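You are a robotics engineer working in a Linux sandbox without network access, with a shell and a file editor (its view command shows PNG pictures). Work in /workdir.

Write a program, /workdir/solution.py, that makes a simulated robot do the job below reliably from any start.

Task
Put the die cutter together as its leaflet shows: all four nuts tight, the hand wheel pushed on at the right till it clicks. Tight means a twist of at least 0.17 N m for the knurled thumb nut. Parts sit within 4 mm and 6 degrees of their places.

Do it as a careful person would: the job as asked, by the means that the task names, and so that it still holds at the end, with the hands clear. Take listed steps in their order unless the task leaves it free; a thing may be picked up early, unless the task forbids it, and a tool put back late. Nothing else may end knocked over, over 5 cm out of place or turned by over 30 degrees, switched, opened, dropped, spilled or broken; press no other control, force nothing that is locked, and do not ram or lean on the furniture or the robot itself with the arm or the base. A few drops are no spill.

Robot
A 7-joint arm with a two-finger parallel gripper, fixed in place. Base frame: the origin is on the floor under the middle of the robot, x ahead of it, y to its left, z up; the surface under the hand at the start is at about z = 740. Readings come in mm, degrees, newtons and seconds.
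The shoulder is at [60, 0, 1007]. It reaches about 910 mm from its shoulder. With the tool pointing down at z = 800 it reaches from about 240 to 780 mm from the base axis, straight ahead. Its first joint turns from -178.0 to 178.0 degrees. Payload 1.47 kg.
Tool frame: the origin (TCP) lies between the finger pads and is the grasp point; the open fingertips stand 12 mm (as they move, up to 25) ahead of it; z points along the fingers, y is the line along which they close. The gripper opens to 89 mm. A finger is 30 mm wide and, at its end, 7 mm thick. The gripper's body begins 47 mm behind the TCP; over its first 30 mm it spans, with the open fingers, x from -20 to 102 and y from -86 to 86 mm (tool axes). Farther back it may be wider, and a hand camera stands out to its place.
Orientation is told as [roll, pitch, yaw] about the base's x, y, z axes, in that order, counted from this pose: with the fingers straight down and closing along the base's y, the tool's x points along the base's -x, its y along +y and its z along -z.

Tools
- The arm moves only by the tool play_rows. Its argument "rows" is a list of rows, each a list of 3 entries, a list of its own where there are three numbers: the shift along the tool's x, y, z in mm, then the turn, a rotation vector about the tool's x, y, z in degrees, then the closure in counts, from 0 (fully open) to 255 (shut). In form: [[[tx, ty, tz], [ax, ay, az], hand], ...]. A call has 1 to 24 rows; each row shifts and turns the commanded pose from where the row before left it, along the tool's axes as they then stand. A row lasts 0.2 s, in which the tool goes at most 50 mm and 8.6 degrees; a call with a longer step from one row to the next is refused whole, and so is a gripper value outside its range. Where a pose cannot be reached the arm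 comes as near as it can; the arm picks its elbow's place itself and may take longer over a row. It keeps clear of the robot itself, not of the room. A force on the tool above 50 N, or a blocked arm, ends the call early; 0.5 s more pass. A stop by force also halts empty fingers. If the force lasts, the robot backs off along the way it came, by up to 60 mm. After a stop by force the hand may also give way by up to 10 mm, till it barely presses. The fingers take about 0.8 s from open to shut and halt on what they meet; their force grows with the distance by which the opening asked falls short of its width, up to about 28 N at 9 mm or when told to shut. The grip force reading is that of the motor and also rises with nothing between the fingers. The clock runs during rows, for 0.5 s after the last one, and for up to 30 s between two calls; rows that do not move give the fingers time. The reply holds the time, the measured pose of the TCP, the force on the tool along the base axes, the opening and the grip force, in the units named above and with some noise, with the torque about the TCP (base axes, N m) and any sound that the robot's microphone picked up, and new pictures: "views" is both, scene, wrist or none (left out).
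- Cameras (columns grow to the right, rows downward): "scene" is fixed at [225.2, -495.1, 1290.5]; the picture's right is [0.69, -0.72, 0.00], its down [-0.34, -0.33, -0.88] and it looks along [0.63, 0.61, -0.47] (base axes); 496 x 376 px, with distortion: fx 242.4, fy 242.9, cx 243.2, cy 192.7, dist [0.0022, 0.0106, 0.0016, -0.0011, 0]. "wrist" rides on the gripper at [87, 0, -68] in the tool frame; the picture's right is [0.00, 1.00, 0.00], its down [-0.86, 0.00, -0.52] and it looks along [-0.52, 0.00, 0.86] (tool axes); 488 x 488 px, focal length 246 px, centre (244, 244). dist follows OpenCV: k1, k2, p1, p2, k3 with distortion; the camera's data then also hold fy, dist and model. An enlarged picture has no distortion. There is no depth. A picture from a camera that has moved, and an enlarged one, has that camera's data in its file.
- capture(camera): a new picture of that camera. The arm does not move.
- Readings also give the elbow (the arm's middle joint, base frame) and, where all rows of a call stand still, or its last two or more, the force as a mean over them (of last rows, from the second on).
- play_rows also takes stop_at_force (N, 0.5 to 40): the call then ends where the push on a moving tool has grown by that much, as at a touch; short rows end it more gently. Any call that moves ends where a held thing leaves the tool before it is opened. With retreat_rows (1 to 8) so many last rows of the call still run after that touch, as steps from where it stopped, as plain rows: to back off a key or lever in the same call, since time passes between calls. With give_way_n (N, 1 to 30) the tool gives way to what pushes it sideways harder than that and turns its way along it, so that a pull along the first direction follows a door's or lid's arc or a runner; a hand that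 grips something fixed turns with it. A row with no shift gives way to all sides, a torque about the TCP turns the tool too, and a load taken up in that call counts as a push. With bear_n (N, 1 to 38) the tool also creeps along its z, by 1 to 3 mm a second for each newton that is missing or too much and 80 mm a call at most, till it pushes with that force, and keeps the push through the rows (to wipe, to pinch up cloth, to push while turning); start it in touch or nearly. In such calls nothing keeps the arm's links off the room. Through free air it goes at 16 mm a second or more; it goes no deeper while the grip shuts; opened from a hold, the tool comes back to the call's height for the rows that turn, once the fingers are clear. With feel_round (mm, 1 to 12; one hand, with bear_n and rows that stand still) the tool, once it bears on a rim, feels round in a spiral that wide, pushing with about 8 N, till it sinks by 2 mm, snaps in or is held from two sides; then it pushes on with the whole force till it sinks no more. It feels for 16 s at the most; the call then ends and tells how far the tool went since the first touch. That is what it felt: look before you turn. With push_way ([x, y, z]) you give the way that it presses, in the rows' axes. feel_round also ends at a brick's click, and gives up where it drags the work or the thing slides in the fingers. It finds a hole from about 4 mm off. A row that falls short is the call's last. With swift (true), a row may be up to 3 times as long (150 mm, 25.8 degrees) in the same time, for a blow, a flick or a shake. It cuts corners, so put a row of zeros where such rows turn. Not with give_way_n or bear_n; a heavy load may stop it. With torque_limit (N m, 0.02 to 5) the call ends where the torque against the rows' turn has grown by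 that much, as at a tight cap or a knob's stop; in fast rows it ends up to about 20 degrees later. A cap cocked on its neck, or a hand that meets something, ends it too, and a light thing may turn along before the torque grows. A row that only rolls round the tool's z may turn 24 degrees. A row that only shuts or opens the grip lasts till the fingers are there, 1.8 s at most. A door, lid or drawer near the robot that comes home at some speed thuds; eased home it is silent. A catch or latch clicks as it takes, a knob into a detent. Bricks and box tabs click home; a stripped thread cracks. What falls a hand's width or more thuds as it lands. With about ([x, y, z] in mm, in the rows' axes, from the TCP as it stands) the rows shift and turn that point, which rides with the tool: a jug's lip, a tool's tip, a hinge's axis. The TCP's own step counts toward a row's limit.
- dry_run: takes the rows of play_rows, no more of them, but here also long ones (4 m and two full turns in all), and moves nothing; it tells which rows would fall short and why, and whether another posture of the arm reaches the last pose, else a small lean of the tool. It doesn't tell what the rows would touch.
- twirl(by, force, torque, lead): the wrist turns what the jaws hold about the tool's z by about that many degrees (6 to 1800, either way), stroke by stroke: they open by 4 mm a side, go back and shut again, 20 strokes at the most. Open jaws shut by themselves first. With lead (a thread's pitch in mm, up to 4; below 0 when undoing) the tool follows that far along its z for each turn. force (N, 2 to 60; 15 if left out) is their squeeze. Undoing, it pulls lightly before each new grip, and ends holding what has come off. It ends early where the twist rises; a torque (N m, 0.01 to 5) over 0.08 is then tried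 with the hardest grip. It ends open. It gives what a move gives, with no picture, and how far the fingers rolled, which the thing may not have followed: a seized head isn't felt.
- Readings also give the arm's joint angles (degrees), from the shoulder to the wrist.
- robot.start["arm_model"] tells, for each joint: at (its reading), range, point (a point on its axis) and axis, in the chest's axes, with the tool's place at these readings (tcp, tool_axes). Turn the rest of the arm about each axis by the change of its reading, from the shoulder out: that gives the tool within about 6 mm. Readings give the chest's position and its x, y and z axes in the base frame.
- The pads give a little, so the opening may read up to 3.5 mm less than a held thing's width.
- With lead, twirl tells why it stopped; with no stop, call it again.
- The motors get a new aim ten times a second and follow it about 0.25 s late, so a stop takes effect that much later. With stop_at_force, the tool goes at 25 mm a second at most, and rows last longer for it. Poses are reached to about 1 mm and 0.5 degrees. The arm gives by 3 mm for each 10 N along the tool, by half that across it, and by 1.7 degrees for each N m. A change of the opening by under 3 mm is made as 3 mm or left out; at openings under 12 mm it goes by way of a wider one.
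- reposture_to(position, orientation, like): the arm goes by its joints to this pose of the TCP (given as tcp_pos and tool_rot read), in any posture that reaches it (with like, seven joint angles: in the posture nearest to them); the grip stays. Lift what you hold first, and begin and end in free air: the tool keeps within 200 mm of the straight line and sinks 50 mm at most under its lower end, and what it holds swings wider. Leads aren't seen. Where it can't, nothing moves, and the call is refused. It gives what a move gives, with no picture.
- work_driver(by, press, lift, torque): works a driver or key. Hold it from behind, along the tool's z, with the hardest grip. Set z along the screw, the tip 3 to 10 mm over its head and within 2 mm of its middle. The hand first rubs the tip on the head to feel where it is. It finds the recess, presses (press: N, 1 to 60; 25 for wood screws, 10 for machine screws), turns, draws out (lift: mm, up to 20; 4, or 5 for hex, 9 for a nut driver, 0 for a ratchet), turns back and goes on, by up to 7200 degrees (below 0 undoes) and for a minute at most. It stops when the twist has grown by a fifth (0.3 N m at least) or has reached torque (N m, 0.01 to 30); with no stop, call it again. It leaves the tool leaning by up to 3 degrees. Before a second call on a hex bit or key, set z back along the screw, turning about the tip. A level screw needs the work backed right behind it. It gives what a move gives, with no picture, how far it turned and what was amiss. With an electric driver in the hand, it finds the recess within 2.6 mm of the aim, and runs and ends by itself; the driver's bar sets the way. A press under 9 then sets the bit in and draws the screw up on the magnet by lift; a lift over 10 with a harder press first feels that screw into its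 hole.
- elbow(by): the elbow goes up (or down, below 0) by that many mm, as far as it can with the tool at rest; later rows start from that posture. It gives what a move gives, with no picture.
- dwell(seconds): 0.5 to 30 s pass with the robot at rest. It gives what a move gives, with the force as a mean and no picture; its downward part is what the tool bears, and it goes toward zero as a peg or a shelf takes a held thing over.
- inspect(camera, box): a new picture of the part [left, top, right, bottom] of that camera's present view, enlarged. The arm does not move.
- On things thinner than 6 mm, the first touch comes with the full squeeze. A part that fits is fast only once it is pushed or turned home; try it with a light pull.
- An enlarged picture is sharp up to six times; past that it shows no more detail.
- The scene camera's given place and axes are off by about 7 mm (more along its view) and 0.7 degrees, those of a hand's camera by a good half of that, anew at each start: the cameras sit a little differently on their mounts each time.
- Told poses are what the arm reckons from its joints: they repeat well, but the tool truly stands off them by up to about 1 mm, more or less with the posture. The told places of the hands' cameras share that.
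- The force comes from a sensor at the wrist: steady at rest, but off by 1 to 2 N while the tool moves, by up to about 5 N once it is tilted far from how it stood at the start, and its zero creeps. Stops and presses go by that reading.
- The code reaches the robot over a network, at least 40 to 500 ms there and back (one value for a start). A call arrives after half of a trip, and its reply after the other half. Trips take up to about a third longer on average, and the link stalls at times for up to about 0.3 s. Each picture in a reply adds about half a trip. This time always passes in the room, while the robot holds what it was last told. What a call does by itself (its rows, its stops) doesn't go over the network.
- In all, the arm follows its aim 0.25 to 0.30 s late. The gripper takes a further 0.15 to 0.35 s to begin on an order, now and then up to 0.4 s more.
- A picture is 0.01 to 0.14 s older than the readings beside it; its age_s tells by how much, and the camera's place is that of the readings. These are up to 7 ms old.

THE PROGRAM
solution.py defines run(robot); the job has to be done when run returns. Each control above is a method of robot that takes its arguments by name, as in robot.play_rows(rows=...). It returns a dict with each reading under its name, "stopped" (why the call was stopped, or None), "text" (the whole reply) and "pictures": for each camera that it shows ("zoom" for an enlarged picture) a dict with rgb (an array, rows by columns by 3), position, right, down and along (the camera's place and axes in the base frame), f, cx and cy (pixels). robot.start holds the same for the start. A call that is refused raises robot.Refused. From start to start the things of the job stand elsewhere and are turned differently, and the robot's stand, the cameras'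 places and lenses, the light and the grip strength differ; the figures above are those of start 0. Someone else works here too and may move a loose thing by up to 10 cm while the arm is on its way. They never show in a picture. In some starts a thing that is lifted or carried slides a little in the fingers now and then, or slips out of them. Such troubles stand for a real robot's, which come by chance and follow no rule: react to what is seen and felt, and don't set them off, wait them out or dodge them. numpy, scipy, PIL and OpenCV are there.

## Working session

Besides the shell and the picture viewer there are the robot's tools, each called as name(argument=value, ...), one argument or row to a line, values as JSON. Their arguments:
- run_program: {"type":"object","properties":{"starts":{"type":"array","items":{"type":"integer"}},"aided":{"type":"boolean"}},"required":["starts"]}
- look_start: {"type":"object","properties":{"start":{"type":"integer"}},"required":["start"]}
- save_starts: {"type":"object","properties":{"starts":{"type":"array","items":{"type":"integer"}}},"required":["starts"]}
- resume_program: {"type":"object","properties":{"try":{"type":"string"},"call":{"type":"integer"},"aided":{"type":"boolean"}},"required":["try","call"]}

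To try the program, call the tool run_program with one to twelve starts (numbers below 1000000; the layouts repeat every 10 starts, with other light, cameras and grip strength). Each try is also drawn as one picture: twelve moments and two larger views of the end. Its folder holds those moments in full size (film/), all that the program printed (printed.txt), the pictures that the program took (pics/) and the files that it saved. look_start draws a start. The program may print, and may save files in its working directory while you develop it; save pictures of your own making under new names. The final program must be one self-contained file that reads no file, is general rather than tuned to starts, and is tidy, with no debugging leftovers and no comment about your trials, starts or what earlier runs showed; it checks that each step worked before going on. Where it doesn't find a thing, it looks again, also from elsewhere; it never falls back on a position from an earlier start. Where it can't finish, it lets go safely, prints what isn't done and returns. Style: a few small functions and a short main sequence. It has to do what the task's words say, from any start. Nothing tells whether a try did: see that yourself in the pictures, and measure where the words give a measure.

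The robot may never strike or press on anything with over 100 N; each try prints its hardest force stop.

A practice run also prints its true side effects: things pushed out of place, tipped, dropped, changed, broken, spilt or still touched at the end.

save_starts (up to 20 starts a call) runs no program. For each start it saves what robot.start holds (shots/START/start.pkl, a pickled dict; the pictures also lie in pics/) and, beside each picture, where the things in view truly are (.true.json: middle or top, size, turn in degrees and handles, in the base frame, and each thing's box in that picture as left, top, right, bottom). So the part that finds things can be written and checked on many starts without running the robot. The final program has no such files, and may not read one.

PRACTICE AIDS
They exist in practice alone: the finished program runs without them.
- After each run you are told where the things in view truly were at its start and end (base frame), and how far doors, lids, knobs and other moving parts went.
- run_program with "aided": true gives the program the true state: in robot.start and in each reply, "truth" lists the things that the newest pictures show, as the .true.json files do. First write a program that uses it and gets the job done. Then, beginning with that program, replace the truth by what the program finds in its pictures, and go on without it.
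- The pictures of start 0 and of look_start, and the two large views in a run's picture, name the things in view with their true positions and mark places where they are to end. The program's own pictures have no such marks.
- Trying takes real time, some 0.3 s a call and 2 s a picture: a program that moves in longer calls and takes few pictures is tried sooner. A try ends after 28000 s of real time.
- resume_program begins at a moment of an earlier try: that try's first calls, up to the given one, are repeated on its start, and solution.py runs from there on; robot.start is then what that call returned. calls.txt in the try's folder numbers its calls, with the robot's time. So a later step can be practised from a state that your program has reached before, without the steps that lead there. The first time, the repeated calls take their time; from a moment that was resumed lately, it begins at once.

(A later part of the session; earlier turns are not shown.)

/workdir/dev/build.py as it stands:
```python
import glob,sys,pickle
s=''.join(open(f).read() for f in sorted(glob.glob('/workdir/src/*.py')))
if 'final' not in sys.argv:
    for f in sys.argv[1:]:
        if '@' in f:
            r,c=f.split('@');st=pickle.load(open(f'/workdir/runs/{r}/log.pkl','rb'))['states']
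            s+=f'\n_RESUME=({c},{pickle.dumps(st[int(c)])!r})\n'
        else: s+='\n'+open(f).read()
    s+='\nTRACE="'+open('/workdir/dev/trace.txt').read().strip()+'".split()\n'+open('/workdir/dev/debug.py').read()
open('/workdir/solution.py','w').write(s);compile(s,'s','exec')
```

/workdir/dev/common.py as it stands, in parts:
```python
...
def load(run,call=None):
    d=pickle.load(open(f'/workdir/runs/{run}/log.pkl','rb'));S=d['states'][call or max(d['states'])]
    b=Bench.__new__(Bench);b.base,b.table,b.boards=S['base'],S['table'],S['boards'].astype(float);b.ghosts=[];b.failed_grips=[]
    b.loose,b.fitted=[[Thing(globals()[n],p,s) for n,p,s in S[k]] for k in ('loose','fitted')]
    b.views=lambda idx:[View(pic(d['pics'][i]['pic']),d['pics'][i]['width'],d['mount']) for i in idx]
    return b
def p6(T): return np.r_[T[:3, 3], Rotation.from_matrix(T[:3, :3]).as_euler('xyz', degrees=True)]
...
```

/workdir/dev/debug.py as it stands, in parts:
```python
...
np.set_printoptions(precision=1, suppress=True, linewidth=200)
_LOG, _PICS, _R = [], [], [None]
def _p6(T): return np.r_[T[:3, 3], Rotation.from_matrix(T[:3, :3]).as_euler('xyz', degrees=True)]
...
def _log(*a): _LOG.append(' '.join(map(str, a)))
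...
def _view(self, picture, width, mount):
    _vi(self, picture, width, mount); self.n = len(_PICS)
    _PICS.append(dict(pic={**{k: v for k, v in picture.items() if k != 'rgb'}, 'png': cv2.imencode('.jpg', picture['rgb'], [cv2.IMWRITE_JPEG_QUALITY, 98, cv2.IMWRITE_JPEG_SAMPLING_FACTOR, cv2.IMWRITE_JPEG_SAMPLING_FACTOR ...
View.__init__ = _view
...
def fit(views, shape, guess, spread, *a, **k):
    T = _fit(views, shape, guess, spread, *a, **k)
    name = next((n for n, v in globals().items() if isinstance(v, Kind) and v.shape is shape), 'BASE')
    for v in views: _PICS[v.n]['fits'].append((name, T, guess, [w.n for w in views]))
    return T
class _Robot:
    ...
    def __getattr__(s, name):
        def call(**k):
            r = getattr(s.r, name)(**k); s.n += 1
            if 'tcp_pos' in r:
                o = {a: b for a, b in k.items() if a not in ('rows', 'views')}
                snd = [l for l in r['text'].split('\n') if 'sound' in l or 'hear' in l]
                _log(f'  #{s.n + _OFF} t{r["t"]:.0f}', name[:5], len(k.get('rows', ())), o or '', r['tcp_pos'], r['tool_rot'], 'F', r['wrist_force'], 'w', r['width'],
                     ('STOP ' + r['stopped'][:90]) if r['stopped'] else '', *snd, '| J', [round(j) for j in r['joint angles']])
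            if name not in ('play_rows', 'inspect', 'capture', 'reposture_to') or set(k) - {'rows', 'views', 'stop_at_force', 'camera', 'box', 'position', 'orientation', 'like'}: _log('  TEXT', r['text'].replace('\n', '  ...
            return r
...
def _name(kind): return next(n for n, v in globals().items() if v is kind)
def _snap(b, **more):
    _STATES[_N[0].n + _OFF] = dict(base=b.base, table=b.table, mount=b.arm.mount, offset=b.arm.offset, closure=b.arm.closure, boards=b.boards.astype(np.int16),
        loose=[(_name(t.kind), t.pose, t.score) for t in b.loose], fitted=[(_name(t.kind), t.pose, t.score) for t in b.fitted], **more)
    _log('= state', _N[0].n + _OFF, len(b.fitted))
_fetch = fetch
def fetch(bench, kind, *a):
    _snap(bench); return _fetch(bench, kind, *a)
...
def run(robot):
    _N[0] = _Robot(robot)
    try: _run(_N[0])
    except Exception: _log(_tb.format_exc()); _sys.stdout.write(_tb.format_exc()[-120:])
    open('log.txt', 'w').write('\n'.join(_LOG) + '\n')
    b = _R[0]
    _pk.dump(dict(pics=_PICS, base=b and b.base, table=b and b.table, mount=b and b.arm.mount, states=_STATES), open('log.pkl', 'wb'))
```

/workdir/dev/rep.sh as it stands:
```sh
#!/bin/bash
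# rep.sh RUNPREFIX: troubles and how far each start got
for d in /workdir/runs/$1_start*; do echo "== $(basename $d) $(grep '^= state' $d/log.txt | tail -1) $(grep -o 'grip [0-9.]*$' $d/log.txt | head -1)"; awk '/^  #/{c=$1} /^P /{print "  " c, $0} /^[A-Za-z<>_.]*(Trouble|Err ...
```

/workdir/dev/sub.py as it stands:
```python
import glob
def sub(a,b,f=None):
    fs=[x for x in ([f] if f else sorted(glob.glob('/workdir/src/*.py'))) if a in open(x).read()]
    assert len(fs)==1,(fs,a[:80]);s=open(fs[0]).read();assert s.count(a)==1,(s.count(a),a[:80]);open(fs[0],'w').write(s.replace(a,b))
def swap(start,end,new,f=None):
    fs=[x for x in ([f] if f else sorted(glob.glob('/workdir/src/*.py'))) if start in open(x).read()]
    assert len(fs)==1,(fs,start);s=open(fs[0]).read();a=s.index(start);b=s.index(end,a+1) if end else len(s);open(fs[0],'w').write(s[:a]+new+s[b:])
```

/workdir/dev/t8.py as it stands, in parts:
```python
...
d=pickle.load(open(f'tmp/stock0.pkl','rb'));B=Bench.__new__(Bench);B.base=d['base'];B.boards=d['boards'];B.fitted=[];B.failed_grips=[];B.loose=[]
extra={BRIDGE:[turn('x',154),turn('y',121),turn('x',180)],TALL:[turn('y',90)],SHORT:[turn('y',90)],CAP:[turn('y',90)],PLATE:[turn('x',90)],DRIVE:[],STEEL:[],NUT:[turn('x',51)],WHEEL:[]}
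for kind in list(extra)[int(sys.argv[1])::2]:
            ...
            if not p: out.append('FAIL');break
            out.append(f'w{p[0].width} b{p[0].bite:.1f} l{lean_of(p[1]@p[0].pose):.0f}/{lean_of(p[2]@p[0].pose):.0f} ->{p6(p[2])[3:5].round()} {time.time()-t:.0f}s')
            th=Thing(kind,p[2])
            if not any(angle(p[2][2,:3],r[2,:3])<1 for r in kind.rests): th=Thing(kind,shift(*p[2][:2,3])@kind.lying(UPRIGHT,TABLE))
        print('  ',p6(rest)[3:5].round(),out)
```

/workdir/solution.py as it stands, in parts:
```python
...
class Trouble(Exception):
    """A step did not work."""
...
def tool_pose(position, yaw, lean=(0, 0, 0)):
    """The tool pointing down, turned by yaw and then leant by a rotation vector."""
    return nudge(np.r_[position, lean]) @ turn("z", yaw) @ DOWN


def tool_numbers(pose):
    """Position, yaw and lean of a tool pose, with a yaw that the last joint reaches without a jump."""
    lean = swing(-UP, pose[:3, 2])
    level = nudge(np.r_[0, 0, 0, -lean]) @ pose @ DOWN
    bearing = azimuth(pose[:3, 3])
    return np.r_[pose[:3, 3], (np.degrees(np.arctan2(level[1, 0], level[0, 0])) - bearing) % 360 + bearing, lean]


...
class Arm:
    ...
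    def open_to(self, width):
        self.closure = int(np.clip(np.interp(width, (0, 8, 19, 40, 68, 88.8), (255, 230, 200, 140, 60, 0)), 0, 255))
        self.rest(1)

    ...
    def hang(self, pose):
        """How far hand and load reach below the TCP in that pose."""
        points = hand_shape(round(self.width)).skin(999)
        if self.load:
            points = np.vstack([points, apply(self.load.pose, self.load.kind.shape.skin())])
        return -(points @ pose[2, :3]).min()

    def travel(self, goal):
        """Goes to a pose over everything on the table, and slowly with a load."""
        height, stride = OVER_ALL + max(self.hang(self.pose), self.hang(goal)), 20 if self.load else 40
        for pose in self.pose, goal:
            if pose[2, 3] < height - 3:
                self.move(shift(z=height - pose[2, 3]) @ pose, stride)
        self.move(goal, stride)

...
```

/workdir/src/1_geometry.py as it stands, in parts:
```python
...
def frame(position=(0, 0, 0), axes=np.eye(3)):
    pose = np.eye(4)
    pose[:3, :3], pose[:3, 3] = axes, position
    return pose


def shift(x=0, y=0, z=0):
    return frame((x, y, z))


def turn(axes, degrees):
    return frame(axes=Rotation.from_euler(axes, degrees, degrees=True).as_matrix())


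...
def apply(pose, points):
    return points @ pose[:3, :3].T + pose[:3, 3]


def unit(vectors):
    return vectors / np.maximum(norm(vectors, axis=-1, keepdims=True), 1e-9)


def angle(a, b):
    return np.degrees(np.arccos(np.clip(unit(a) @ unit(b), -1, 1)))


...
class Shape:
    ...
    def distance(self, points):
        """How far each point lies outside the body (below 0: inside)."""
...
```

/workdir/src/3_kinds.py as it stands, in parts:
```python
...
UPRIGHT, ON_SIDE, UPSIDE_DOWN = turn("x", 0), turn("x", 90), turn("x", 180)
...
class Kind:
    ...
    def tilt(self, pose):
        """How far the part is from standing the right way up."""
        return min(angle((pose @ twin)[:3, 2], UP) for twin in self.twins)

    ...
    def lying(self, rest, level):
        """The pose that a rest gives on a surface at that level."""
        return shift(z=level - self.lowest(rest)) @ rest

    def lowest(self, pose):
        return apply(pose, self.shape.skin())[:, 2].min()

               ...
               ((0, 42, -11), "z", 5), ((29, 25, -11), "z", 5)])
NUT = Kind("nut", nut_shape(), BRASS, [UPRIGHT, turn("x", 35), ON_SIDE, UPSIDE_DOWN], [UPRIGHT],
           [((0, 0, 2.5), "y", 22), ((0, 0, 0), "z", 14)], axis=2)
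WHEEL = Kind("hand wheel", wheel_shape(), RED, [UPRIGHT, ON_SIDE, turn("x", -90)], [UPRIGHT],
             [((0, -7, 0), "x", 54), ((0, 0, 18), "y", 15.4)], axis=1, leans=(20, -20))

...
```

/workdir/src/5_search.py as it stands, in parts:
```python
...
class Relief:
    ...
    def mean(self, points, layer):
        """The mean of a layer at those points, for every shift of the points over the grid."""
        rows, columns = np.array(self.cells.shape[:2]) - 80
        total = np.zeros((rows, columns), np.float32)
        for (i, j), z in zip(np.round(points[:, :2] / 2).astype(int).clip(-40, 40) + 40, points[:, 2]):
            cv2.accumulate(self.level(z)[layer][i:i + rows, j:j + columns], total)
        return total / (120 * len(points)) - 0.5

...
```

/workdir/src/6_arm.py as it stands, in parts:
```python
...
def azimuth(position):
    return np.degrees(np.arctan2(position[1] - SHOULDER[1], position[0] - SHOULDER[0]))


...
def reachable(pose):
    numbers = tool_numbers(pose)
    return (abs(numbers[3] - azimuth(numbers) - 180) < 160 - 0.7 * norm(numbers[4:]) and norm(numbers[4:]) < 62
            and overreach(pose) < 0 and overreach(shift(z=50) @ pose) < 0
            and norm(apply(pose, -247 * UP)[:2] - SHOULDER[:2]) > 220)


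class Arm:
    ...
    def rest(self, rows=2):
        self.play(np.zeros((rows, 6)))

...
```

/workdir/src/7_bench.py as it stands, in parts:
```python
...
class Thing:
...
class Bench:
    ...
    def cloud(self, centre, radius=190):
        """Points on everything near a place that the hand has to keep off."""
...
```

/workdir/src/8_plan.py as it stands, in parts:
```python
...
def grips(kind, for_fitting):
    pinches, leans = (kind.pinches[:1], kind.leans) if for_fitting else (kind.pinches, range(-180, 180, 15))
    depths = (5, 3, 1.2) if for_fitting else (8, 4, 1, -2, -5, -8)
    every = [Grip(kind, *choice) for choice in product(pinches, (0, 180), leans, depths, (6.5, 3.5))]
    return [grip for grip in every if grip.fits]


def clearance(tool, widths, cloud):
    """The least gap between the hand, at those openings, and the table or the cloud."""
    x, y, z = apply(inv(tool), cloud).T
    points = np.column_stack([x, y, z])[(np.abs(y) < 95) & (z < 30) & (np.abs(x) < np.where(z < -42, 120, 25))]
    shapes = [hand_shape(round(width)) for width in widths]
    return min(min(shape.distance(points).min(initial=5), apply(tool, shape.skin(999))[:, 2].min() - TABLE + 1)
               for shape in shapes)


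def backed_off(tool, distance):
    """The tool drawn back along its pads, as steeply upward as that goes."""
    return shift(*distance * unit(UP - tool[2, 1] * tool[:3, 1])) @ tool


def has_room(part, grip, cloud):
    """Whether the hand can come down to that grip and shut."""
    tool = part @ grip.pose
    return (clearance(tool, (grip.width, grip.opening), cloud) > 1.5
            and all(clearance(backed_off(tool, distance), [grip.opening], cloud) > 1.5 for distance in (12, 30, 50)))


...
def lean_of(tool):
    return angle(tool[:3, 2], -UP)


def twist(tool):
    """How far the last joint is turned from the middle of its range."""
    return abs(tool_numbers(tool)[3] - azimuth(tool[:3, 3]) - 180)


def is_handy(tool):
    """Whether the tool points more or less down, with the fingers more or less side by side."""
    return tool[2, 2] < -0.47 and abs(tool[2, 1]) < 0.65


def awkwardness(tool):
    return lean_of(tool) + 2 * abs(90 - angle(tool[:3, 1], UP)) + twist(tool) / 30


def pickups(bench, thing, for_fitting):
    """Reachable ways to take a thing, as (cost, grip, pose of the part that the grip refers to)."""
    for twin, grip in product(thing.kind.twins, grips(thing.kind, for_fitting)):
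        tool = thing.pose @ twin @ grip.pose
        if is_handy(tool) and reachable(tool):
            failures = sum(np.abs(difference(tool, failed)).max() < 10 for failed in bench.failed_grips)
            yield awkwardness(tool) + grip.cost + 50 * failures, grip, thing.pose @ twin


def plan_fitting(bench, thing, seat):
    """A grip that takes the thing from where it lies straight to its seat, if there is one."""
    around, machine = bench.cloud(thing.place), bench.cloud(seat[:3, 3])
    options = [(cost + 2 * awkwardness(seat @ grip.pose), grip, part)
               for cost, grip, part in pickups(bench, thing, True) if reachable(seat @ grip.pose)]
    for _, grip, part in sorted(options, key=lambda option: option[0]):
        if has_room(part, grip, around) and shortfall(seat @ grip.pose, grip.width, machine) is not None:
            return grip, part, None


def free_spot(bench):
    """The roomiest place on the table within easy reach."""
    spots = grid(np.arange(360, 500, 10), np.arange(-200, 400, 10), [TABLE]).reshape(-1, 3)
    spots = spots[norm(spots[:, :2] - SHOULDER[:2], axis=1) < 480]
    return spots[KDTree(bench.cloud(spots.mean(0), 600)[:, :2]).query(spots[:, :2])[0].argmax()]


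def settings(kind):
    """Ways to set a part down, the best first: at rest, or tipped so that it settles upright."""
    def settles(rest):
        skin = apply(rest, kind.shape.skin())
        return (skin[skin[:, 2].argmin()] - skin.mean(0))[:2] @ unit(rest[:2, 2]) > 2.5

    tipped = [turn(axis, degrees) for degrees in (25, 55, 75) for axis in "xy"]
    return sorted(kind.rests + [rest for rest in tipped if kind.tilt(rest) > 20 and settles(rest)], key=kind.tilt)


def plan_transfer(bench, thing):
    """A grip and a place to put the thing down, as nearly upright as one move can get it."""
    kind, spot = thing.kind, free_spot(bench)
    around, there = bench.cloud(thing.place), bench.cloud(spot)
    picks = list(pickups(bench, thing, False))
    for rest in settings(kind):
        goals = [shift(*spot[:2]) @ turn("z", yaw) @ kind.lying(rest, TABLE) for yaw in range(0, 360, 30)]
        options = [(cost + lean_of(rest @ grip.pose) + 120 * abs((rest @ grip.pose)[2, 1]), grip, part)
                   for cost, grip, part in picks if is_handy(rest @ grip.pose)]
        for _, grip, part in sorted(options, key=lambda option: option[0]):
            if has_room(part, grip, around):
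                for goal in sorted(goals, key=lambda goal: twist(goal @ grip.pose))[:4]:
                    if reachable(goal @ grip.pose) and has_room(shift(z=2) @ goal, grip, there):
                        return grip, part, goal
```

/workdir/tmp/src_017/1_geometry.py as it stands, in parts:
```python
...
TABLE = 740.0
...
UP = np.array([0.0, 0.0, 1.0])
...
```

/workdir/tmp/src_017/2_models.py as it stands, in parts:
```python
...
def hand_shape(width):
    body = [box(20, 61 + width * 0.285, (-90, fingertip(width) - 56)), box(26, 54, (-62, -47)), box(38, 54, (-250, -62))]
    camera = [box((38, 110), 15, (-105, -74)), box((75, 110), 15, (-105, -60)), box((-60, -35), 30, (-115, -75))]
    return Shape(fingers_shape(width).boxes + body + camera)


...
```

```bash
cd /workdir && python - <<'E'
import sys; sys.path.insert(0,'dev')
from sub import *
sub('else (8, 4, 1, -2, -5, -8)','else (8, 6, 4, 2.5, 1, 0, -2, -5, -8)')
swap('def clearance(','def backed_off','''def headroom(tool, width):
    """How far the hand stays above the table."""
    return apply(tool, hand_shape(round(width)).skin(999))[:, 2].min() - TABLE


def clearance(tool, widths, cloud):
    """The least gap between the hand, at those openings, and the cloud or the table, which it may come nearer to."""
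    x, y, z = apply(inv(tool), cloud).T
    points = np.column_stack([x, y, z])[(np.abs(y) < 95) & (z < 30) & (np.abs(x) < np.where(z < -42, 120, 25))]
    return min(min(hand_shape(round(width)).distance(points).min(initial=5), headroom(tool, width) + 1)
               for width in widths)


''')
swap('def settings(kind',None,'''def settings(kind):
    """Ways to set a part down, the best first: at rest, or tipped so that it settles upright."""
    def settles(rest):
        skin = apply(rest, kind.shape.skin())
        lever = skin[skin[:, 2].argmin()] - skin.mean(0)
        return lever[:2] @ unit(rest[:2, 2]) > -0.2 * lever[2]

    tipped = [turn(axis, degrees) for degrees in (25, 60) for axis in "xy"]
    rests = kind.rests + [rest for rest in tipped if kind.tilt(rest) > 20 and settles(rest)]
    return [kind.lying(rest, TABLE) for rest in sorted(rests, key=kind.tilt)]


def release(setting, grip):
    """What it costs to let go of a part in that setting, and the pose, raised as far as the hand needs."""
    tool = setting @ grip.pose
    rise = max(0, 1 - headroom(tool, grip.width)) if is_handy(tool) else np.inf
    return (lean_of(tool) + 120 * abs(tool[2, 1]) + 5 * rise, shift(z=rise) @ setting) if rise < 12 else None


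def plan_transfer(bench, thing):
    """A grip and a place to put the thing down, as nearly upright as one move can get it."""
    kind, spot = thing.kind, free_spot(bench)
    around, there = bench.cloud(thing.place), bench.cloud(spot)
    picks = list(pickups(bench, thing, False))
    places = [shift(*spot[:2]) @ turn("z", azimuth(spot) + yaw + flip)
              for yaw in (0, 30, -30, 60, -60, 90) for flip in (0, 180)]
    for setting in settings(kind):
        ends = {grip: release(setting, grip) for grip in grips(kind, False)}
        options = [(cost + ends[grip][0], grip, part) for cost, grip, part in picks if ends[grip]]
        for _, grip, part in sorted(options, key=lambda option: option[0]):
            if has_room(part, grip, around):
                for goal in [place @ ends[grip][1] for place in places]:
                    if reachable(goal @ grip.pose) and has_room(goal, grip, there):
                        return grip, part, goal
''','/workdir/src/8_plan.py')
sub('''[UPRIGHT, turn("x", 35), ON_SIDE, UPSIDE_DOWN], [UPRIGHT],
           [((0, 0, 2.5), "y", 22), ((0, 0, 0), "z", 14)]''','''[turn("x", tilt) for tilt in (0, 35, 90, 105, 180)], [UPRIGHT],
           [((x, 0, 2.5), "y", 22) for x in (0, 8)] + [((0, 0, 0), "z", 14)]''')
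sub('''[((0, -7, 0), "x", 54), ((0, 0, 18), "y", 15.4)]''','''[((0, y, 0), "x", 54) for y in (-7, 0)] + [((0, 0, 18), "y", 15.4)]''')
s=open('dev/t8.py').read()
s=s.replace("->{p6(p[2])[3:5].round()}","->{p6(p[2])[3:5].round()} up{kind.lowest(p[2])-740:.0f}").replace("            if not any(angle","            if kind is NUT and 100<kind.tilt(p[2])<110: th=Thing(kind,shift(*p[2][:2,3])@turn('z',p6(p[2])[5])@kind.lying(ON_SIDE,TABLE))\n            elif not any(angle")
open('dev/t8.py','w').write(s)
E
python dev/t8.py 0 > tmp/a.txt 2>&1 & python dev/t8.py 1 > tmp/b.txt 2>&1; wait; cat tmp/a.txt tmp/b.txt | grep -v Gimbal | cut -c1-260
```

```text
bridge [[0.0, 0.0], [25.0, 0.0], [0.0, 25.0], [60.0, 0.0], [0.0, 60.0]] 46
   [154.   0.] ['w76 b10.2 l34/60 ->[60.  0.] up0 8s', 'fit']
   [180.  59.] ['w5 b15.0 l53/52 ->[60.  0.] up0 0s', 'fit']
   [180.   0.] ['FAIL']
short block [[0.0, 0.0], [0.0, 25.0], [90.0, 0.0], [180.0, 0.0]] 46
   [90.  0.] ['w76 b9.1 l30/60 ->[0. 0.] up0 11s', 'fit']
   [180.   0.] ['w76 b11.5 l30/60 ->[90.  0.] up3 2s', 'w76 b10.1 l30/60 ->[0. 0.] up0 1s', 'fit']
   [-0. 90.] ['w14 b10.0 l45/45 ->[0. 0.] up0 2s', 'fit']
cutting plate [[0.0, 0.0], [25.0, 0.0], [0.0, 25.0], [60.0, 0.0], [0.0, 60.0]] 24
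   [90.  0.] ['w6 b15.0 l0/30 ->[60.  0.] up0 6s', 'fit']
steel roller [[0.0, 0.0], [25.0, 0.0], [60.0, 0.0]] 5
hand wheel [[0.0, 0.0], [90.0, 0.0], [-90.0, 0.0]] 9
   [90.  0.] ['w54 b6.6 l30/60 ->[0. 0.] up0 10s', 'fit']
   [-90.   0.] ['w54 b8.5 l30/60 ->[0. 0.] up0 6s', 'fit']
tall block [[0.0, 0.0], [0.0, 25.0], [90.0, 0.0], [180.0, 0.0]] 46
   [90.  0.] ['w76 b9.1 l30/60 ->[0. 0.] up0 10s', 'fit']
   [180.   0.] ['w76 b11.3 l30/60 ->[90.  0.] up3 2s', 'w76 b10.1 l30/60 ->[0. 0.] up0 1s', 'fit']
   [-0. 90.] ['w14 b10.0 l45/45 ->[0. 0.] up0 2s', 'fit']
cap [[0.0, 0.0], [25.0, 0.0], [0.0, 25.0], [0.0, 60.0], [90.0, 0.0]] 24
   [90.  0.] ['w76 b7.1 l30/60 ->[0. 0.] up7 5s', 'fit']
   [-0. 90.] ['w14 b8.1 l45/45 ->[0. 0.] up1 3s', 'fit']
drive roller [[0.0, 0.0], [25.0, 0.0], [60.0, 0.0]] 9
nut [[0.0, 0.0], [25.0, 0.0], [0.0, 25.0], [35.0, 0.0], [60.0, 0.0], [0.0, 60.0], [90.0, 0.0], [105.0, 0.0], [180.0, 0.0]] 9
   [35.  0.] ['fit']
   [90.  0.] ['w22 b5.6 l30/60 ->[0. 0.] up6 6s', 'fit']
   [105.   0.] ['w22 b4.9 l30/50 ->[ 0. 25.] up1 5s', 'fit']
   [180.   0.] ['w22 b7.0 l0/0 ->[180.   0.] up0 6s', 'w22 b7.0 l0/0 ->[180.   0.] up0 7s', 'w22 b7.0 l0/0 ->[180.   0.] up0 4s', 'w22 b7.0 l0/0 ->[180.   0.] up0 5s']
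   [51.  0.] ['w22 b7.1 l36/15 ->[0. 0.] up0 3s', 'fit']
```

```bash
cd /workdir && python - <<'E'
import sys; sys.path.insert(0,'dev')
from sub import *
sub('[turn("x", tilt) for tilt in (0, 35, 90, 105, 180)]','[turn("y", tilt) for tilt in (0, 35, 90, 105, 180)]')
sub('''    return lean_of(tool) + 2 * abs(90 - angle(tool[:3, 1], UP)) + twist(tool) / 30
''','''    return lean_of(tool) * (1 + lean_of(tool) / 60) + 120 * abs(tool[2, 1])
''')
sub('yield awkwardness(tool) + grip.cost','yield awkwardness(tool) + twist(tool) / 30 + grip.cost')
sub('cost + 2 * awkwardness(seat @ grip.pose), grip','cost + 2 * awkwardness(seat @ grip.pose) + twist(seat @ grip.pose) / 15, grip')
sub('(lean_of(tool) + 120 * abs(tool[2, 1]) + 5 * rise,','(awkwardness(tool) + 5 * rise,')
s=open('dev/t8.py').read()
s=s.replace("NUT:[turn('x',51)]","NUT:[turn('x',51),turn('x',176)]").replace("if kind is NUT and 100<kind.tilt(p[2])<110: th=Thing(kind,shift(*p[2][:2,3])@turn('z',p6(p[2])[5])@kind.lying(ON_SIDE,TABLE))","if kind is NUT and 100<kind.tilt(p[2])<110: th=Thing(kind,shift(*p[2][:2,3])@kind.lying(frame(axes=p[2][:3,:3])@turn('y',-15),TABLE))")
open('dev/t8.py','w').write(s)
E
python dev/t8.py 0 > tmp/a.txt 2>&1 & python dev/t8.py 1 > tmp/b.txt 2>&1; wait; cat tmp/a.txt tmp/b.txt | grep -v Gimbal | cut -c1-260
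```

```text
bridge [[0.0, 0.0], [25.0, 0.0], [0.0, 25.0], [60.0, 0.0], [0.0, 60.0]] 46
   [154.   0.] ['w76 b12.1 l49/45 ->[60.  0.] up0 8s', 'fit']
   [180.  59.] ['w5 b15.0 l53/52 ->[60.  0.] up0 1s', 'fit']
   [180.   0.] ['FAIL']
short block [[0.0, 0.0], [0.0, 25.0], [90.0, 0.0], [180.0, 0.0]] 46
   [90.  0.] ['w76 b9.1 l30/60 ->[0. 0.] up0 14s', 'fit']
   [180.   0.] ['w76 b11.5 l30/60 ->[90.  0.] up3 4s', 'w76 b10.0 l45/45 ->[0. 0.] up0 1s', 'fit']
   [-0. 90.] ['w14 b10.0 l45/45 ->[0. 0.] up0 3s', 'fit']
cutting plate [[0.0, 0.0], [25.0, 0.0], [0.0, 25.0], [60.0, 0.0], [0.0, 60.0]] 24
   [90.  0.] ['w6 b15.0 l0/30 ->[60.  0.] up0 8s', 'fit']
steel roller [[0.0, 0.0], [25.0, 0.0], [60.0, 0.0]] 5
hand wheel [[0.0, 0.0], [90.0, 0.0], [-90.0, 0.0]] 9
   [90.  0.] ['w54 b6.6 l30/60 ->[0. 0.] up0 10s', 'fit']
   [-90.   0.] ['w54 b7.2 l45/45 ->[0. 0.] up0 6s', 'fit']
tall block [[0.0, 0.0], [0.0, 25.0], [90.0, 0.0], [180.0, 0.0]] 46
   [90.  0.] ['w76 b9.1 l30/60 ->[0. 0.] up0 14s', 'fit']
   [180.   0.] ['w76 b11.3 l30/60 ->[90.  0.] up3 2s', 'w76 b10.0 l45/45 ->[0. 0.] up0 1s', 'fit']
   [-0. 90.] ['w14 b10.0 l45/45 ->[0. 0.] up0 2s', 'fit']
cap [[0.0, 0.0], [25.0, 0.0], [0.0, 25.0], [0.0, 60.0], [90.0, 0.0]] 24
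   [90.  0.] ['w76 b7.1 l30/60 ->[0. 0.] up7 5s', 'fit']
   [-0. 90.] ['w14 b8.1 l45/45 ->[0. 0.] up1 2s', 'fit']
drive roller [[0.0, 0.0], [25.0, 0.0], [60.0, 0.0]] 9
nut [[0.0, 0.0], [25.0, 0.0], [0.0, 25.0], [0.0, 35.0], [60.0, 0.0], [0.0, 60.0], [-0.0, 90.0], [180.0, 75.0], [180.0, 0.0]] 9
   [ 0. 35.] ['fit']
   [-0. 90.] ['w22 b5.6 l30/60 ->[0. 0.] up6 5s', 'fit']
   [180.  75.] ['w22 b4.9 l30/50 ->[ 0. 25.] up1 6s', 'fit']
   [180.   0.] ['w22 b4.6 l15/60 ->[180.  75.] up2 9s', 'w22 b5.6 l30/60 ->[0. 0.] up6 5s', 'fit']
   [51.  0.] ['w22 b7.1 l36/15 ->[0. 0.] up0 4s', 'fit']
   [176.   0.] ['w22 b5.6 l11/60 ->[180.  75.] up3 6s', 'w22 b5.6 l30/60 ->[0. 0.] up6 4s', 'fit']
```

```bash
cd /workdir && cat > dev/inject.py <<'E'
# practice only: drops of its own, to exercise the recovery
import zlib as _zl
_line_up, _DONE, _RNG = line_up, set(), []
def line_up(bench, place, away):
    arm, n = bench.arm, len(bench.fitted)
    if not _RNG: _RNG.append(np.random.default_rng(_zl.crc32(np.ascontiguousarray(arm.robot.start['pictures']['wrist']['rgb']).tobytes()) if arm.robot.start.get('pictures') else 1))
    rng = _RNG[0]
    if n not in _DONE:
        _DONE.add(n)
        if rng.random() < INJECT:
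            goal = away @ bench.base @ place @ inv(arm.load.pose)
            height = OVER_STUDS + max(arm.hang(arm.pose), arm.hang(goal))
            a, b = tool_numbers(arm.pose), tool_numbers(goal)
            mode = 'table' if rng.random() < (0.5 if arm.load.kind is NUT else 0.12) else 'machine'
            if mode == 'machine':
                back = max(0, rng.uniform(-25, 95))
                m = b + (a - b) * min(1, back / norm((a - b)[:2]))
                arm.travel(tool_pose((*m[:2], height if back else b[2]), m[3], m[4:]))
            else:
                back, spot = 0, free_spot(bench)
                arm.travel(tool_pose((spot[0] + 40, spot[1], height), 180, (rng.choice([-55, 55]), 0, 0)))
            arm.open_to(min(arm.width + 14, 89))
            name, arm.load = arm.load.kind.name, None
            raise Trouble(f'INJECTED {mode} {back:.0f} step {n} {name}')
    return _line_up(bench, place, away)
INJECT = 0.3
E
python - <<'E'
s=open('/workdir/dev/debug.py').read()
s=s.replace("width=width, mount=mount, fits=[]))","width=width, mount=mount, fits=[], truth=_TRUTH[0]))").replace("_LOG, _PICS, _R = [], [], [None]","_LOG, _PICS, _R, _TRUTH = [], [], [None], [None]")
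s=s.replace("s.n += 1\n","s.n += 1; _TRUTH[0] = r.get('truth')\n")
s=s.replace("_fetch = fetch\n","""_lr = look_round
def look_round(bench, last):
    _snap(bench, last=(_name(last.kind), last.pose), first=len(_PICS)); return _lr(bench, last)
_fetch = fetch
""")
s=s.replace("for v in views: _PICS[v.n]['fits'].append((name, T, guess, [w.n for w in views]))","for v in views:\n        if len(_PICS[v.n]['fits']) < 40: _PICS[v.n]['fits'].append((name, T, guess, [w.n for w in views]))")
s=s.replace("    open('log.txt', 'w')","    _log('cpu', _tm.process_time())\n    open('log.txt', 'w')")
open('/workdir/dev/debug.py','w').write(s)
E
echo "find_base plan_fitting plan_transfer take see_load line_up put_down lower_on sink sits twirl tighten push_on locate look_round" > dev/trace.txt
python dev/build.py dev/inject.py && tail -75 solution.py | head -5; pgrep -af mem.log | head; df -h /workdir | tail -1
```

```text
    _PICS.append(dict(pic={**{k: v for k, v in picture.items() if k != 'rgb'}, 'png': cv2.imencode('.jpg', picture['rgb'], [cv2.IMWRITE_JPEG_QUALITY, 98, cv2.IMWRITE_JPEG_SAMPLING_FACTOR, cv2.IMWRITE_JPEG_SAMPLING_FACTOR_444])[1]}, width=width, mount=mount, fits=[], truth=_TRUTH[0])); _log('  view', self.n)
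View.__init__ = _view
_fit = fit
def fit(views, shape, guess, spread, *a, **k):
    T = _fit(views, shape, guess, spread, *a, **k)
/dev/vda        252G  3.0G   79G   4% /
```

run_program(
  starts=[100,101,102,103,104,105],
  aided=true,
)

```text
start 100: the program ran to its end; ended at 2630 s after 1196 calls; force stops 0; side effects: none; picture: runs/018_start100/film.png
truly, at the start (base frame, mm): tall bearing block middle [717.0, 44.0, 763.0], turned 137.0 degrees; tall bearing block middle [707.0, -41.0, 763.0], turned -48.0 degrees; short bearing block middle [582.0, 503.0, 758.0], turned 83.0 degrees; short bearing block middle [391.0, 95.0, 758.0], turned -34.0 degrees; bearing cap middle [641.0, 382.0, 754.0], turned 143.0 degrees; bearing cap middle [342.0, 358.0, 746.0], turned -148.0 degrees; cutting plate middle [701.0, 204.0, 759.0], turned -89.0 degrees; top bridge middle [748.0, 298.0, 761.0], turned -175.0 degrees; black drive roller middle [667.0, -180.0, 762.0], turned -1.0 degrees; steel top roller middle [732.0, -174.0, 762.0], turned -1.0 degrees; hand wheel middle [595.0, -182.0, 775.0], turned -73.0 degrees; knurled thumb nut middle [398.0, 3.0, 747.0], turned -134.0 degrees; knurled thumb nut middle [421.0, -127.0, 747.0], turned -94.0 degrees; knurled thumb nut middle [525.0, -202.0, 755.0], turned 89.0 degrees; knurled thumb nut middle [462.0, -156.0, 747.0], turned -12.0 degrees
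truly, at the end (base frame, mm): tall bearing block middle [565.0, 71.0, 775.0], turned 91.0 degrees; tall bearing block middle [565.0, -11.0, 775.0], turned -90.0 degrees; short bearing block middle [565.0, -11.0, 816.0], turned -90.0 degrees; short bearing block middle [565.0, 72.0, 816.0], turned -90.0 degrees; bearing cap middle [565.0, 72.0, 841.0], turned 90.0 degrees; bearing cap middle [565.0, -11.0, 841.0], turned 90.0 degrees; cutting plate middle [565.0, 30.0, 809.0], turned -89.0 degrees; top bridge middle [565.0, 30.0, 860.0], turned 90.0 degrees; hand wheel middle [565.0, -36.0, 792.0], turned 1.0 degrees; knurled thumb nut middle [592.0, 71.0, 859.0], turned -174.0 degrees; knurled thumb nut middle [538.0, -11.0, 859.0], turned -133.0 degrees; knurled thumb nut middle [592.0, -11.0, 859.0], turned 19.0 degrees; knurled thumb nut middle [538.0, 71.0, 859.0], turned -9.0 degrees; narrow parts board middle [632.0, -182.0, 745.0], turned -91.0 degrees; wide parts board middle [640.0, 278.0, 748.0], turned -89.0 degrees

start 101: the program ran to its end; ended at 4382 s after 2046 calls; force stops 0; side effects: none; picture: runs/018_start101/film.png
truly, at the start (base frame, mm): tall bearing block middle [405.0, -161.0, 763.0], turned -78.0 degrees; tall bearing block middle [371.0, 166.0, 763.0], turned 120.0 degrees; short bearing block middle [775.0, -53.0, 758.0], turned -158.0 degrees; short bearing block middle [571.0, 298.0, 766.0], turned 37.0 degrees; bearing cap middle [766.0, 39.0, 746.0], turned 144.0 degrees; bearing cap middle [669.0, 397.0, 752.0], turned 30.0 degrees; cutting plate middle [735.0, 170.0, 759.0], turned -90.0 degrees; top bridge middle [828.0, 307.0, 760.0], turned -21.0 degrees; black drive roller middle [720.0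, -219.0, 762.0], turned -6.0 degrees; steel top roller middle [785.0, -219.0, 762.0], turned -6.0 degrees; hand wheel middle [648.0, -214.0, 775.0], turned -79.0 degrees; knurled thumb nut middle [492.0, -33.0, 747.0], turned 43.0 degrees; knurled thumb nut middle [442.0, -232.0, 747.0], turned 128.0 degrees; knurled thumb nut middle [454.0, -310.0, 747.0], turned -55.0 degrees; knurled thumb nut middle [552.0, -286.0, 755.0], turned 152.0 degrees; title plaque middle [609.0, -435.0, 752.0], turned -90.0 degrees
truly, at the end (base frame, mm): tall bearing block middle [615.0, -61.0, 775.0], turned 90.0 degrees; tall bearing block middle [615.0, 21.0, 775.0], turned 90.0 degrees; short bearing block middle [615.0, 22.0, 816.0], turned 90.0 degrees; short bearing block middle [614.0, -61.0, 816.0], turned 90.0 degrees; bearing cap middle [615.0, 21.0, 841.0], turned 90.0 degrees; cutting plate middle [630.0, -22.0, 809.0], turned -96.0 degrees; top bridge middle [615.0, -19.0, 860.0], turned -90.0 degrees; knurled thumb nut middle [588.0, -61.0, 859.0], turned 14.0 degrees; knurled thumb nut middle [642.0, -61.0, 859.0], turned 153.0 degrees; knurled thumb nut middle [588.0, 21.0, 859.0], turned -38.0 degrees; knurled thumb nut middle [642.0, 21.0, 859.0], turned 149.0 degrees; narrow parts board middle [685.0, -218.0, 745.0], turned -96.0 degrees; wide parts board middle [675.0, 245.0, 748.0], turned -90.0 degrees

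start 102: the program ran to its end; ended at 4678 s after 2002 calls; force stops 0; side effects: none; picture: runs/018_start102/film.png
truly, at the start (base frame, mm): tall bearing block middle [487.0, -2.0, 763.0], turned 15.0 degrees; tall bearing block middle [650.0, -9.0, 753.0], turned -84.0 degrees; short bearing block middle [613.0, 529.0, 758.0], turned -94.0 degrees; short bearing block middle [630.0, 185.0, 751.0], turned -90.0 degrees; bearing cap middle [739.0, 94.0, 746.0], turned -170.0 degrees; bearing cap middle [464.0, 119.0, 746.0], turned -48.0 degrees; cutting plate middle [729.0, 270.0, 759.0], turned -90.0 degrees; top bridge middle [780.0, 379.0, 761.0], turned -147.0 degrees; black drive roller middle [709.0, -123.0, 762.0], turned 0.0 degrees; steel top roller middle [774.0, -115.0, 762.0], turned 0.0 degrees; hand wheel middle [637.0, -125.0, 775.0], turned -72.0 degrees; knurled thumb nut middle [545.0, -21.0, 747.0], turned 147.0 degrees; knurled thumb nut middle [483.0, -137.0, 747.0], turned 165.0 degrees; knurled thumb nut middle [447.0, -200.0, 747.0], turned -172.0 degrees; knurled thumb nut middle [529.0, -250.0, 747.0], turned -1.0 degrees; snap button middle [568.0, -370.0, 752.0], turned 90.0 degrees
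truly, at the end (base frame, mm): tall bearing block middle [615.0, 121.0, 775.0], turned 90.0 degrees; tall bearing block middle [615.0, 38.0, 775.0], turned 90.0 degrees; short bearing block middle [615.0, 122.0, 816.0], turned -90.0 degrees; bearing cap middle [614.0, 121.0, 841.0], turned -90.0 degrees; cutting plate middle [615.0, 79.0, 809.0], turned -90.0 degrees; top bridge middle [616.0, 80.0, 860.0], turned 90.0 degrees; hand wheel middle [637.0, -125.0, 775.0], turned -72.0 degrees; knurled thumb nut middle [588.0, 39.0, 859.0], turned -144.0 degrees; knurled thumb nut middle [642.0, 39.0, 859.0], turned 165.0 degrees; knurled thumb nut middle [588.0, 120.0, 859.0], turned 179.0 degrees; knurled thumb nut middle [642.0, 121.0, 859.0], turned 22.0 degrees; narrow parts board middle [675.0, -125.0, 745.0], turned -90.0 degrees

start 103: the program ran to its end; ended at 1472 s after 799 calls; force stops 0; side effects: none; picture: runs/018_start103/film.png
truly, at the start (base frame, mm): tall bearing block middle [436.0, -32.0, 763.0], turned 100.0 degrees; tall bearing block middle [478.0, 161.0, 763.0], turned 103.0 degrees; short bearing block middle [547.0, 364.0, 766.0], turned 112.0 degrees; short bearing block middle [461.0, 481.0, 758.0], turned 3.0 degrees; bearing cap middle [661.0, 373.0, 754.0], turned 106.0 degrees; bearing cap middle [701.0, 187.0, 751.0], turned -159.0 degrees; cutting plate middle [735.0, 270.0, 759.0], turned -90.0 degrees; top bridge middle [815.0, 367.0, 761.0], turned -14.0 degrees; black drive roller middle [717.0, -168.0, 762.0], turned -8.0 degrees; steel top roller middle [782.0, -170.0, 762.0], turned -8.0 degrees; hand wheel middle [645.0, -160.0, 775.0], turned -81.0 degrees; knurled thumb nut middle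 [586.0, -87.0, 755.0], turned 82.0 degrees; knurled thumb nut middle [566.0, -131.0, 755.0], turned 137.0 degrees; knurled thumb nut middle [413.0, -101.0, 747.0], turned 106.0 degrees; knurled thumb nut middle [545.0, -240.0, 750.0], turned 4.0 degrees
truly, at the end (base frame, mm): tall bearing block middle [616.0, 39.0, 775.0], turned -90.0 degrees; tall bearing block middle [615.0, 121.0, 775.0], turned 90.0 degrees; short bearing block middle [547.0, 364.0, 766.0], turned 112.0 degrees; short bearing block middle [461.0, 481.0, 758.0], turned 3.0 degrees; bearing cap middle [661.0, 373.0, 754.0], turned 106.0 degrees; bearing cap middle [739.0, 194.0, 753.0], turned -90.0 degrees; cutting plate middle [695.0, 175.0, 752.0], turned 61.0 degrees; top bridge middle [815.0, 367.0, 761.0], turned -14.0 degrees; black drive roller middle [615.0, 72.0, 792.0], turned -180.0 degrees; steel top roller middle [782.0, -171.0, 762.0], turned -8.0 degrees; hand wheel middle [629.0, -187.0, 766.0], turned -33.0 degrees; knurled thumb nut middle [577.0, -91.0, 755.0], turned 74.0 degrees; knurled thumb nut middle [566.0, -132.0, 755.0], turned 137.0 degrees; knurled thumb nut middle [413.0, -101.0, 747.0], turned 106.0 degrees; knurled thumb nut middle [545.0, -241.0, 750.0], turned 5.0 degrees; narrow parts board middle [682.0, -166.0, 745.0], turned -98.0 degrees

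start 104: the program ran to its end; ended at 2241 s after 969 calls; force stops 0; side effects: none; picture: runs/018_start104/film.png
truly, at the start (base frame, mm): tall bearing block middle [652.0, -148.0, 763.0], turned -64.0 degrees; tall bearing block middle [664.0, 235.0, 771.0], turned 43.0 degrees; short bearing block middle [517.0, 403.0, 758.0], turned 32.0 degrees; short bearing block middle [746.0, -102.0, 758.0], turned 9.0 degrees; bearing cap middle [675.0, 329.0, 754.0], turned 9.0 degrees; bearing cap middle [524.0, 182.0, 754.0], turned 33.0 degrees; cutting plate middle [701.0, 119.0, 759.0], turned -89.0 degrees; top bridge middle [769.0, 294.0, 761.0], turned 58.0 degrees; black drive roller middle [674.0, -295.0, 762.0], turned -2.0 degrees; steel top roller middle [739.0, -290.0, 762.0], turned -2.0 degrees; hand wheel middle [602.0, -295.0, 775.0], turned -74.0 degrees; knurled thumb nut middle [503.0, -178.0, 747.0], turned 148.0 degrees; knurled thumb nut middle [404.0, -227.0, 747.0], turned -25.0 degrees; knurled thumb nut middle [460.0, -257.0, 747.0], turned -146.0 degrees; knurled thumb nut middle [505.0, -328.0, 755.0], turned 59.0 degrees
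truly, at the end (base frame, mm): tall bearing block middle [565.0, -111.0, 775.0], turned -90.0 degrees; tall bearing block middle [565.0, -29.0, 775.0], turned 90.0 degrees; short bearing block middle [565.0, -111.0, 816.0], turned -90.0 degrees; short bearing block middle [566.0, -28.0, 816.0], turned 91.0 degrees; bearing cap middle [565.0, -111.0, 841.0], turned -90.0 degrees; bearing cap middle [564.0, -29.0, 841.0], turned 90.0 degrees; cutting plate middle [565.0, -70.0, 809.0], turned -90.0 degrees; top bridge middle [565.0, -70.0, 860.0], turned -90.0 degrees; knurled thumb nut middle [538.0, -29.0, 859.0], turned -130.0 degrees; knurled thumb nut middle [592.0, -29.0, 859.0], turned -50.0 degrees; knurled thumb nut middle [538.0, -111.0, 859.0], turned 166.0 degrees; knurled thumb nut middle [592.0, -111.0, 859.0], turned 83.0 degrees; wide parts board middle [640.0, 193.0, 748.0], turned -89.0 degrees

start 105: the program ran to its end; ended at 3268 s after 1329 calls; force stops 0; side effects: none; picture: runs/018_start105/film.png
truly, at the start (base frame, mm): tall bearing block middle [560.0, 256.0, 771.0], turned -97.0 degrees; tall bearing block middle [663.0, 80.0, 747.0], turned -93.0 degrees; short bearing block middle [411.0, 58.0, 758.0], turned -71.0 degrees; short bearing block middle [344.0, 120.0, 758.0], turned 177.0 degrees; bearing cap middle [603.0, 328.0, 754.0], turned -167.0 degrees; bearing cap middle [501.0, 367.0, 754.0], turned 113.0 degrees; cutting plate middle [677.0, 168.0, 759.0], turned -93.0 degrees; top bridge middle [698.0, 280.0, 761.0], turned 28.0 degrees; black drive roller middle [674.0, -243.0, 762.0], turned 1.0 degrees; steel top roller middle [739.0, -234.0, 762.0], turned 1.0 degrees; hand wheel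 middle [602.0, -247.0, 775.0], turned -71.0 degrees; knurled thumb nut middle [516.0, -214.0, 755.0], turned 5.0 degrees; knurled thumb nut middle [383.0, -224.0, 747.0], turned 61.0 degrees; knurled thumb nut middle [544.0, -287.0, 755.0], turned 149.0 degrees; knurled thumb nut middle [314.0, -202.0, 747.0], turned -5.0 degrees
truly, at the end (base frame, mm): tall bearing block middle [565.0, -61.0, 775.0], turned -90.0 degrees; tall bearing block middle [565.0, 20.0, 775.0], turned 90.0 degrees; short bearing block middle [565.0, -60.0, 816.0], turned -90.0 degrees; short bearing block middle [565.0, 21.0, 816.0], turned -90.0 degrees; bearing cap middle [565.0, 22.0, 841.0], turned 90.0 degrees; bearing cap middle [565.0, -61.0, 841.0], turned 90.0 degrees; cutting plate middle [565.0, -19.0, 809.0], turned -90.0 degrees; top bridge middle [564.0, -20.0, 860.0], turned 90.0 degrees; hand wheel middle [565.0, -86.0, 792.0], turned 180.0 degrees; knurled thumb nut middle [592.0, -61.0, 859.0], turned 91.0 degrees; knurled thumb nut middle [538.0, -61.0, 859.0], turned -11.0 degrees; knurled thumb nut middle [538.0, 21.0, 859.0], turned 162.0 degrees; knurled thumb nut middle [592.0, 21.0, 859.0], turned -13.0 degrees; wide parts board middle [622.0, 246.0, 748.0], turned -93.0 degrees; narrow parts board middle [638.0, -246.0, 745.0], turned -89.0 degrees
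```

```bash
cd /workdir && bash dev/rep.sh 018 150; grep -h "^cpu" runs/018*/log.txt; ls runs | tail -8
```

```text
== 018_start100 = state 1195 15 grip 28.0
  #295 P Trying again: INJECTED machine 52 step 4 short block.
  #478 P Trying again: INJECTED machine 91 step 5 short block.
  #814 P Trying again: INJECTED machine 0 step 9 bridge.
  #836 P Trying again: the nut is no longer where it was.
  #1013 P Trying again: INJECTED table 0 step 12 nut.
== 018_start101 = state 2045 15 grip 28.4
  #149 P Trying again: INJECTED machine 56 step 1 tall block.
  #304 P Trying again: INJECTED machine 50 step 3 cutting plate.
  #375 P Trying again: the cutting plate slipped out of the fingers.
  #461 P Trying again: the short block slipped out of the fingers.
  #593 P Trying again: INJECTED machine 95 step 4 short block.
  #817 P Trying again: INJECTED machine 10 step 7 cap.
  #862 P Trying again: the cap slipped out of the fingers.
  #1079 P Trying again: INJECTED machine 39 step 9 bridge.
  #1169 P Trying again: INJECTED table 0 step 10 nut.
  #1476 P Trying again: the nut slipped out of the fingers.
  #1516 P Trying again: the nut slipped out of the fingers.
  #1551 P Trying again: the nut is no longer where it was.
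  #1592 P Trying again: the nut slipped out of the fingers.
  #1637 P Trying again: the nut slipped out of the fingers.
  #1931 P Trying again: INJECTED machine 73 step 14 hand wheel.
== 018_start102 = state 2001 13 grip 27.7
  #102 P Trying again: INJECTED machine 93 step 0 tall block.
  #593 P Trying again: INJECTED machine 25 step 5 short block.
  #734 P Trying again: INJECTED table 0 step 6 steel roller.
  #920 P Trying again: INJECTED machine 30 step 7 cap.
  #1213 P Trying again: INJECTED machine 53 step 10 nut.
  #2000 P Giving up: the nut was not found. Not fitted: nut, hand wheel.
== 018_start103 = state 798 3 grip 27.3
  #142 P Trying again: INJECTED machine 30 step 1 tall block.
  #302 P Trying again: INJECTED machine 49 step 2 drive roller.
  #415 P Trying again: INJECTED machine 83 step 3 cutting plate.
  #519 P Trying again: the cutting plate cannot be reached.
  #546 P Trying again: the cutting plate cannot be reached.
  #573 P Trying again: the cutting plate cannot be reached.
  #600 P Trying again: the cutting plate cannot be reached.
  #629 P Trying again: the cutting plate cannot be reached.
  #656 P Trying again: the cutting plate cannot be reached.
  #683 P Trying again: the cutting plate cannot be reached.
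  #710 P Trying again: the cutting plate cannot be reached.
  #737 P Trying again: the cutting plate cannot be reached.
  #764 P Trying again: the cutting plate cannot be reached.
  #791 P Trying again: the cutting plate cannot be reached.
  #797 P Giving up: the cutting plate could not be fitted. Not fitted: cutting plate, short block, short block, steel roller, cap, cap, bridge, nut, n
== 018_start104 = state 968 15 grip 28.4
  #224 P Trying again: INJECTED machine 35 step 3 cutting plate.
  #266 P Trying again: the cutting plate slipped out of the fingers.
  #295 P Trying again: the cutting plate cannot be reached.
  #488 P Trying again: INJECTED machine 0 step 6 steel roller.
== 018_start105 = state 1328 15 grip 28.0
  #291 P Trying again: INJECTED table 0 step 3 cutting plate.
  #331 P Trying again: the cutting plate slipped out of the fingers.
  #374 P Trying again: the cutting plate slipped out of the fingers.
  #457 P Trying again: INJECTED table 0 step 4 short block.
  #698 P Trying again: INJECTED machine 51 step 8 cap.
  #743 P Trying again: the cap slipped out of the fingers.
  #818 P Trying again: the cap slipped out of the fingers.
  #1105 P Trying again: INJECTED machine 0 step 12 nut.
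  #1214 P Trying again: INJECTED machine 0 step 14 hand wheel.
cpu 470.950344853
cpu 855.056442307
cpu 1210.352854486
cpu 597.182598485
cpu 242.999926147
cpu 318.031889882
017_start28
017_start29
018_start100
018_start101
018_start102
018_start103
018_start104
018_start105
```

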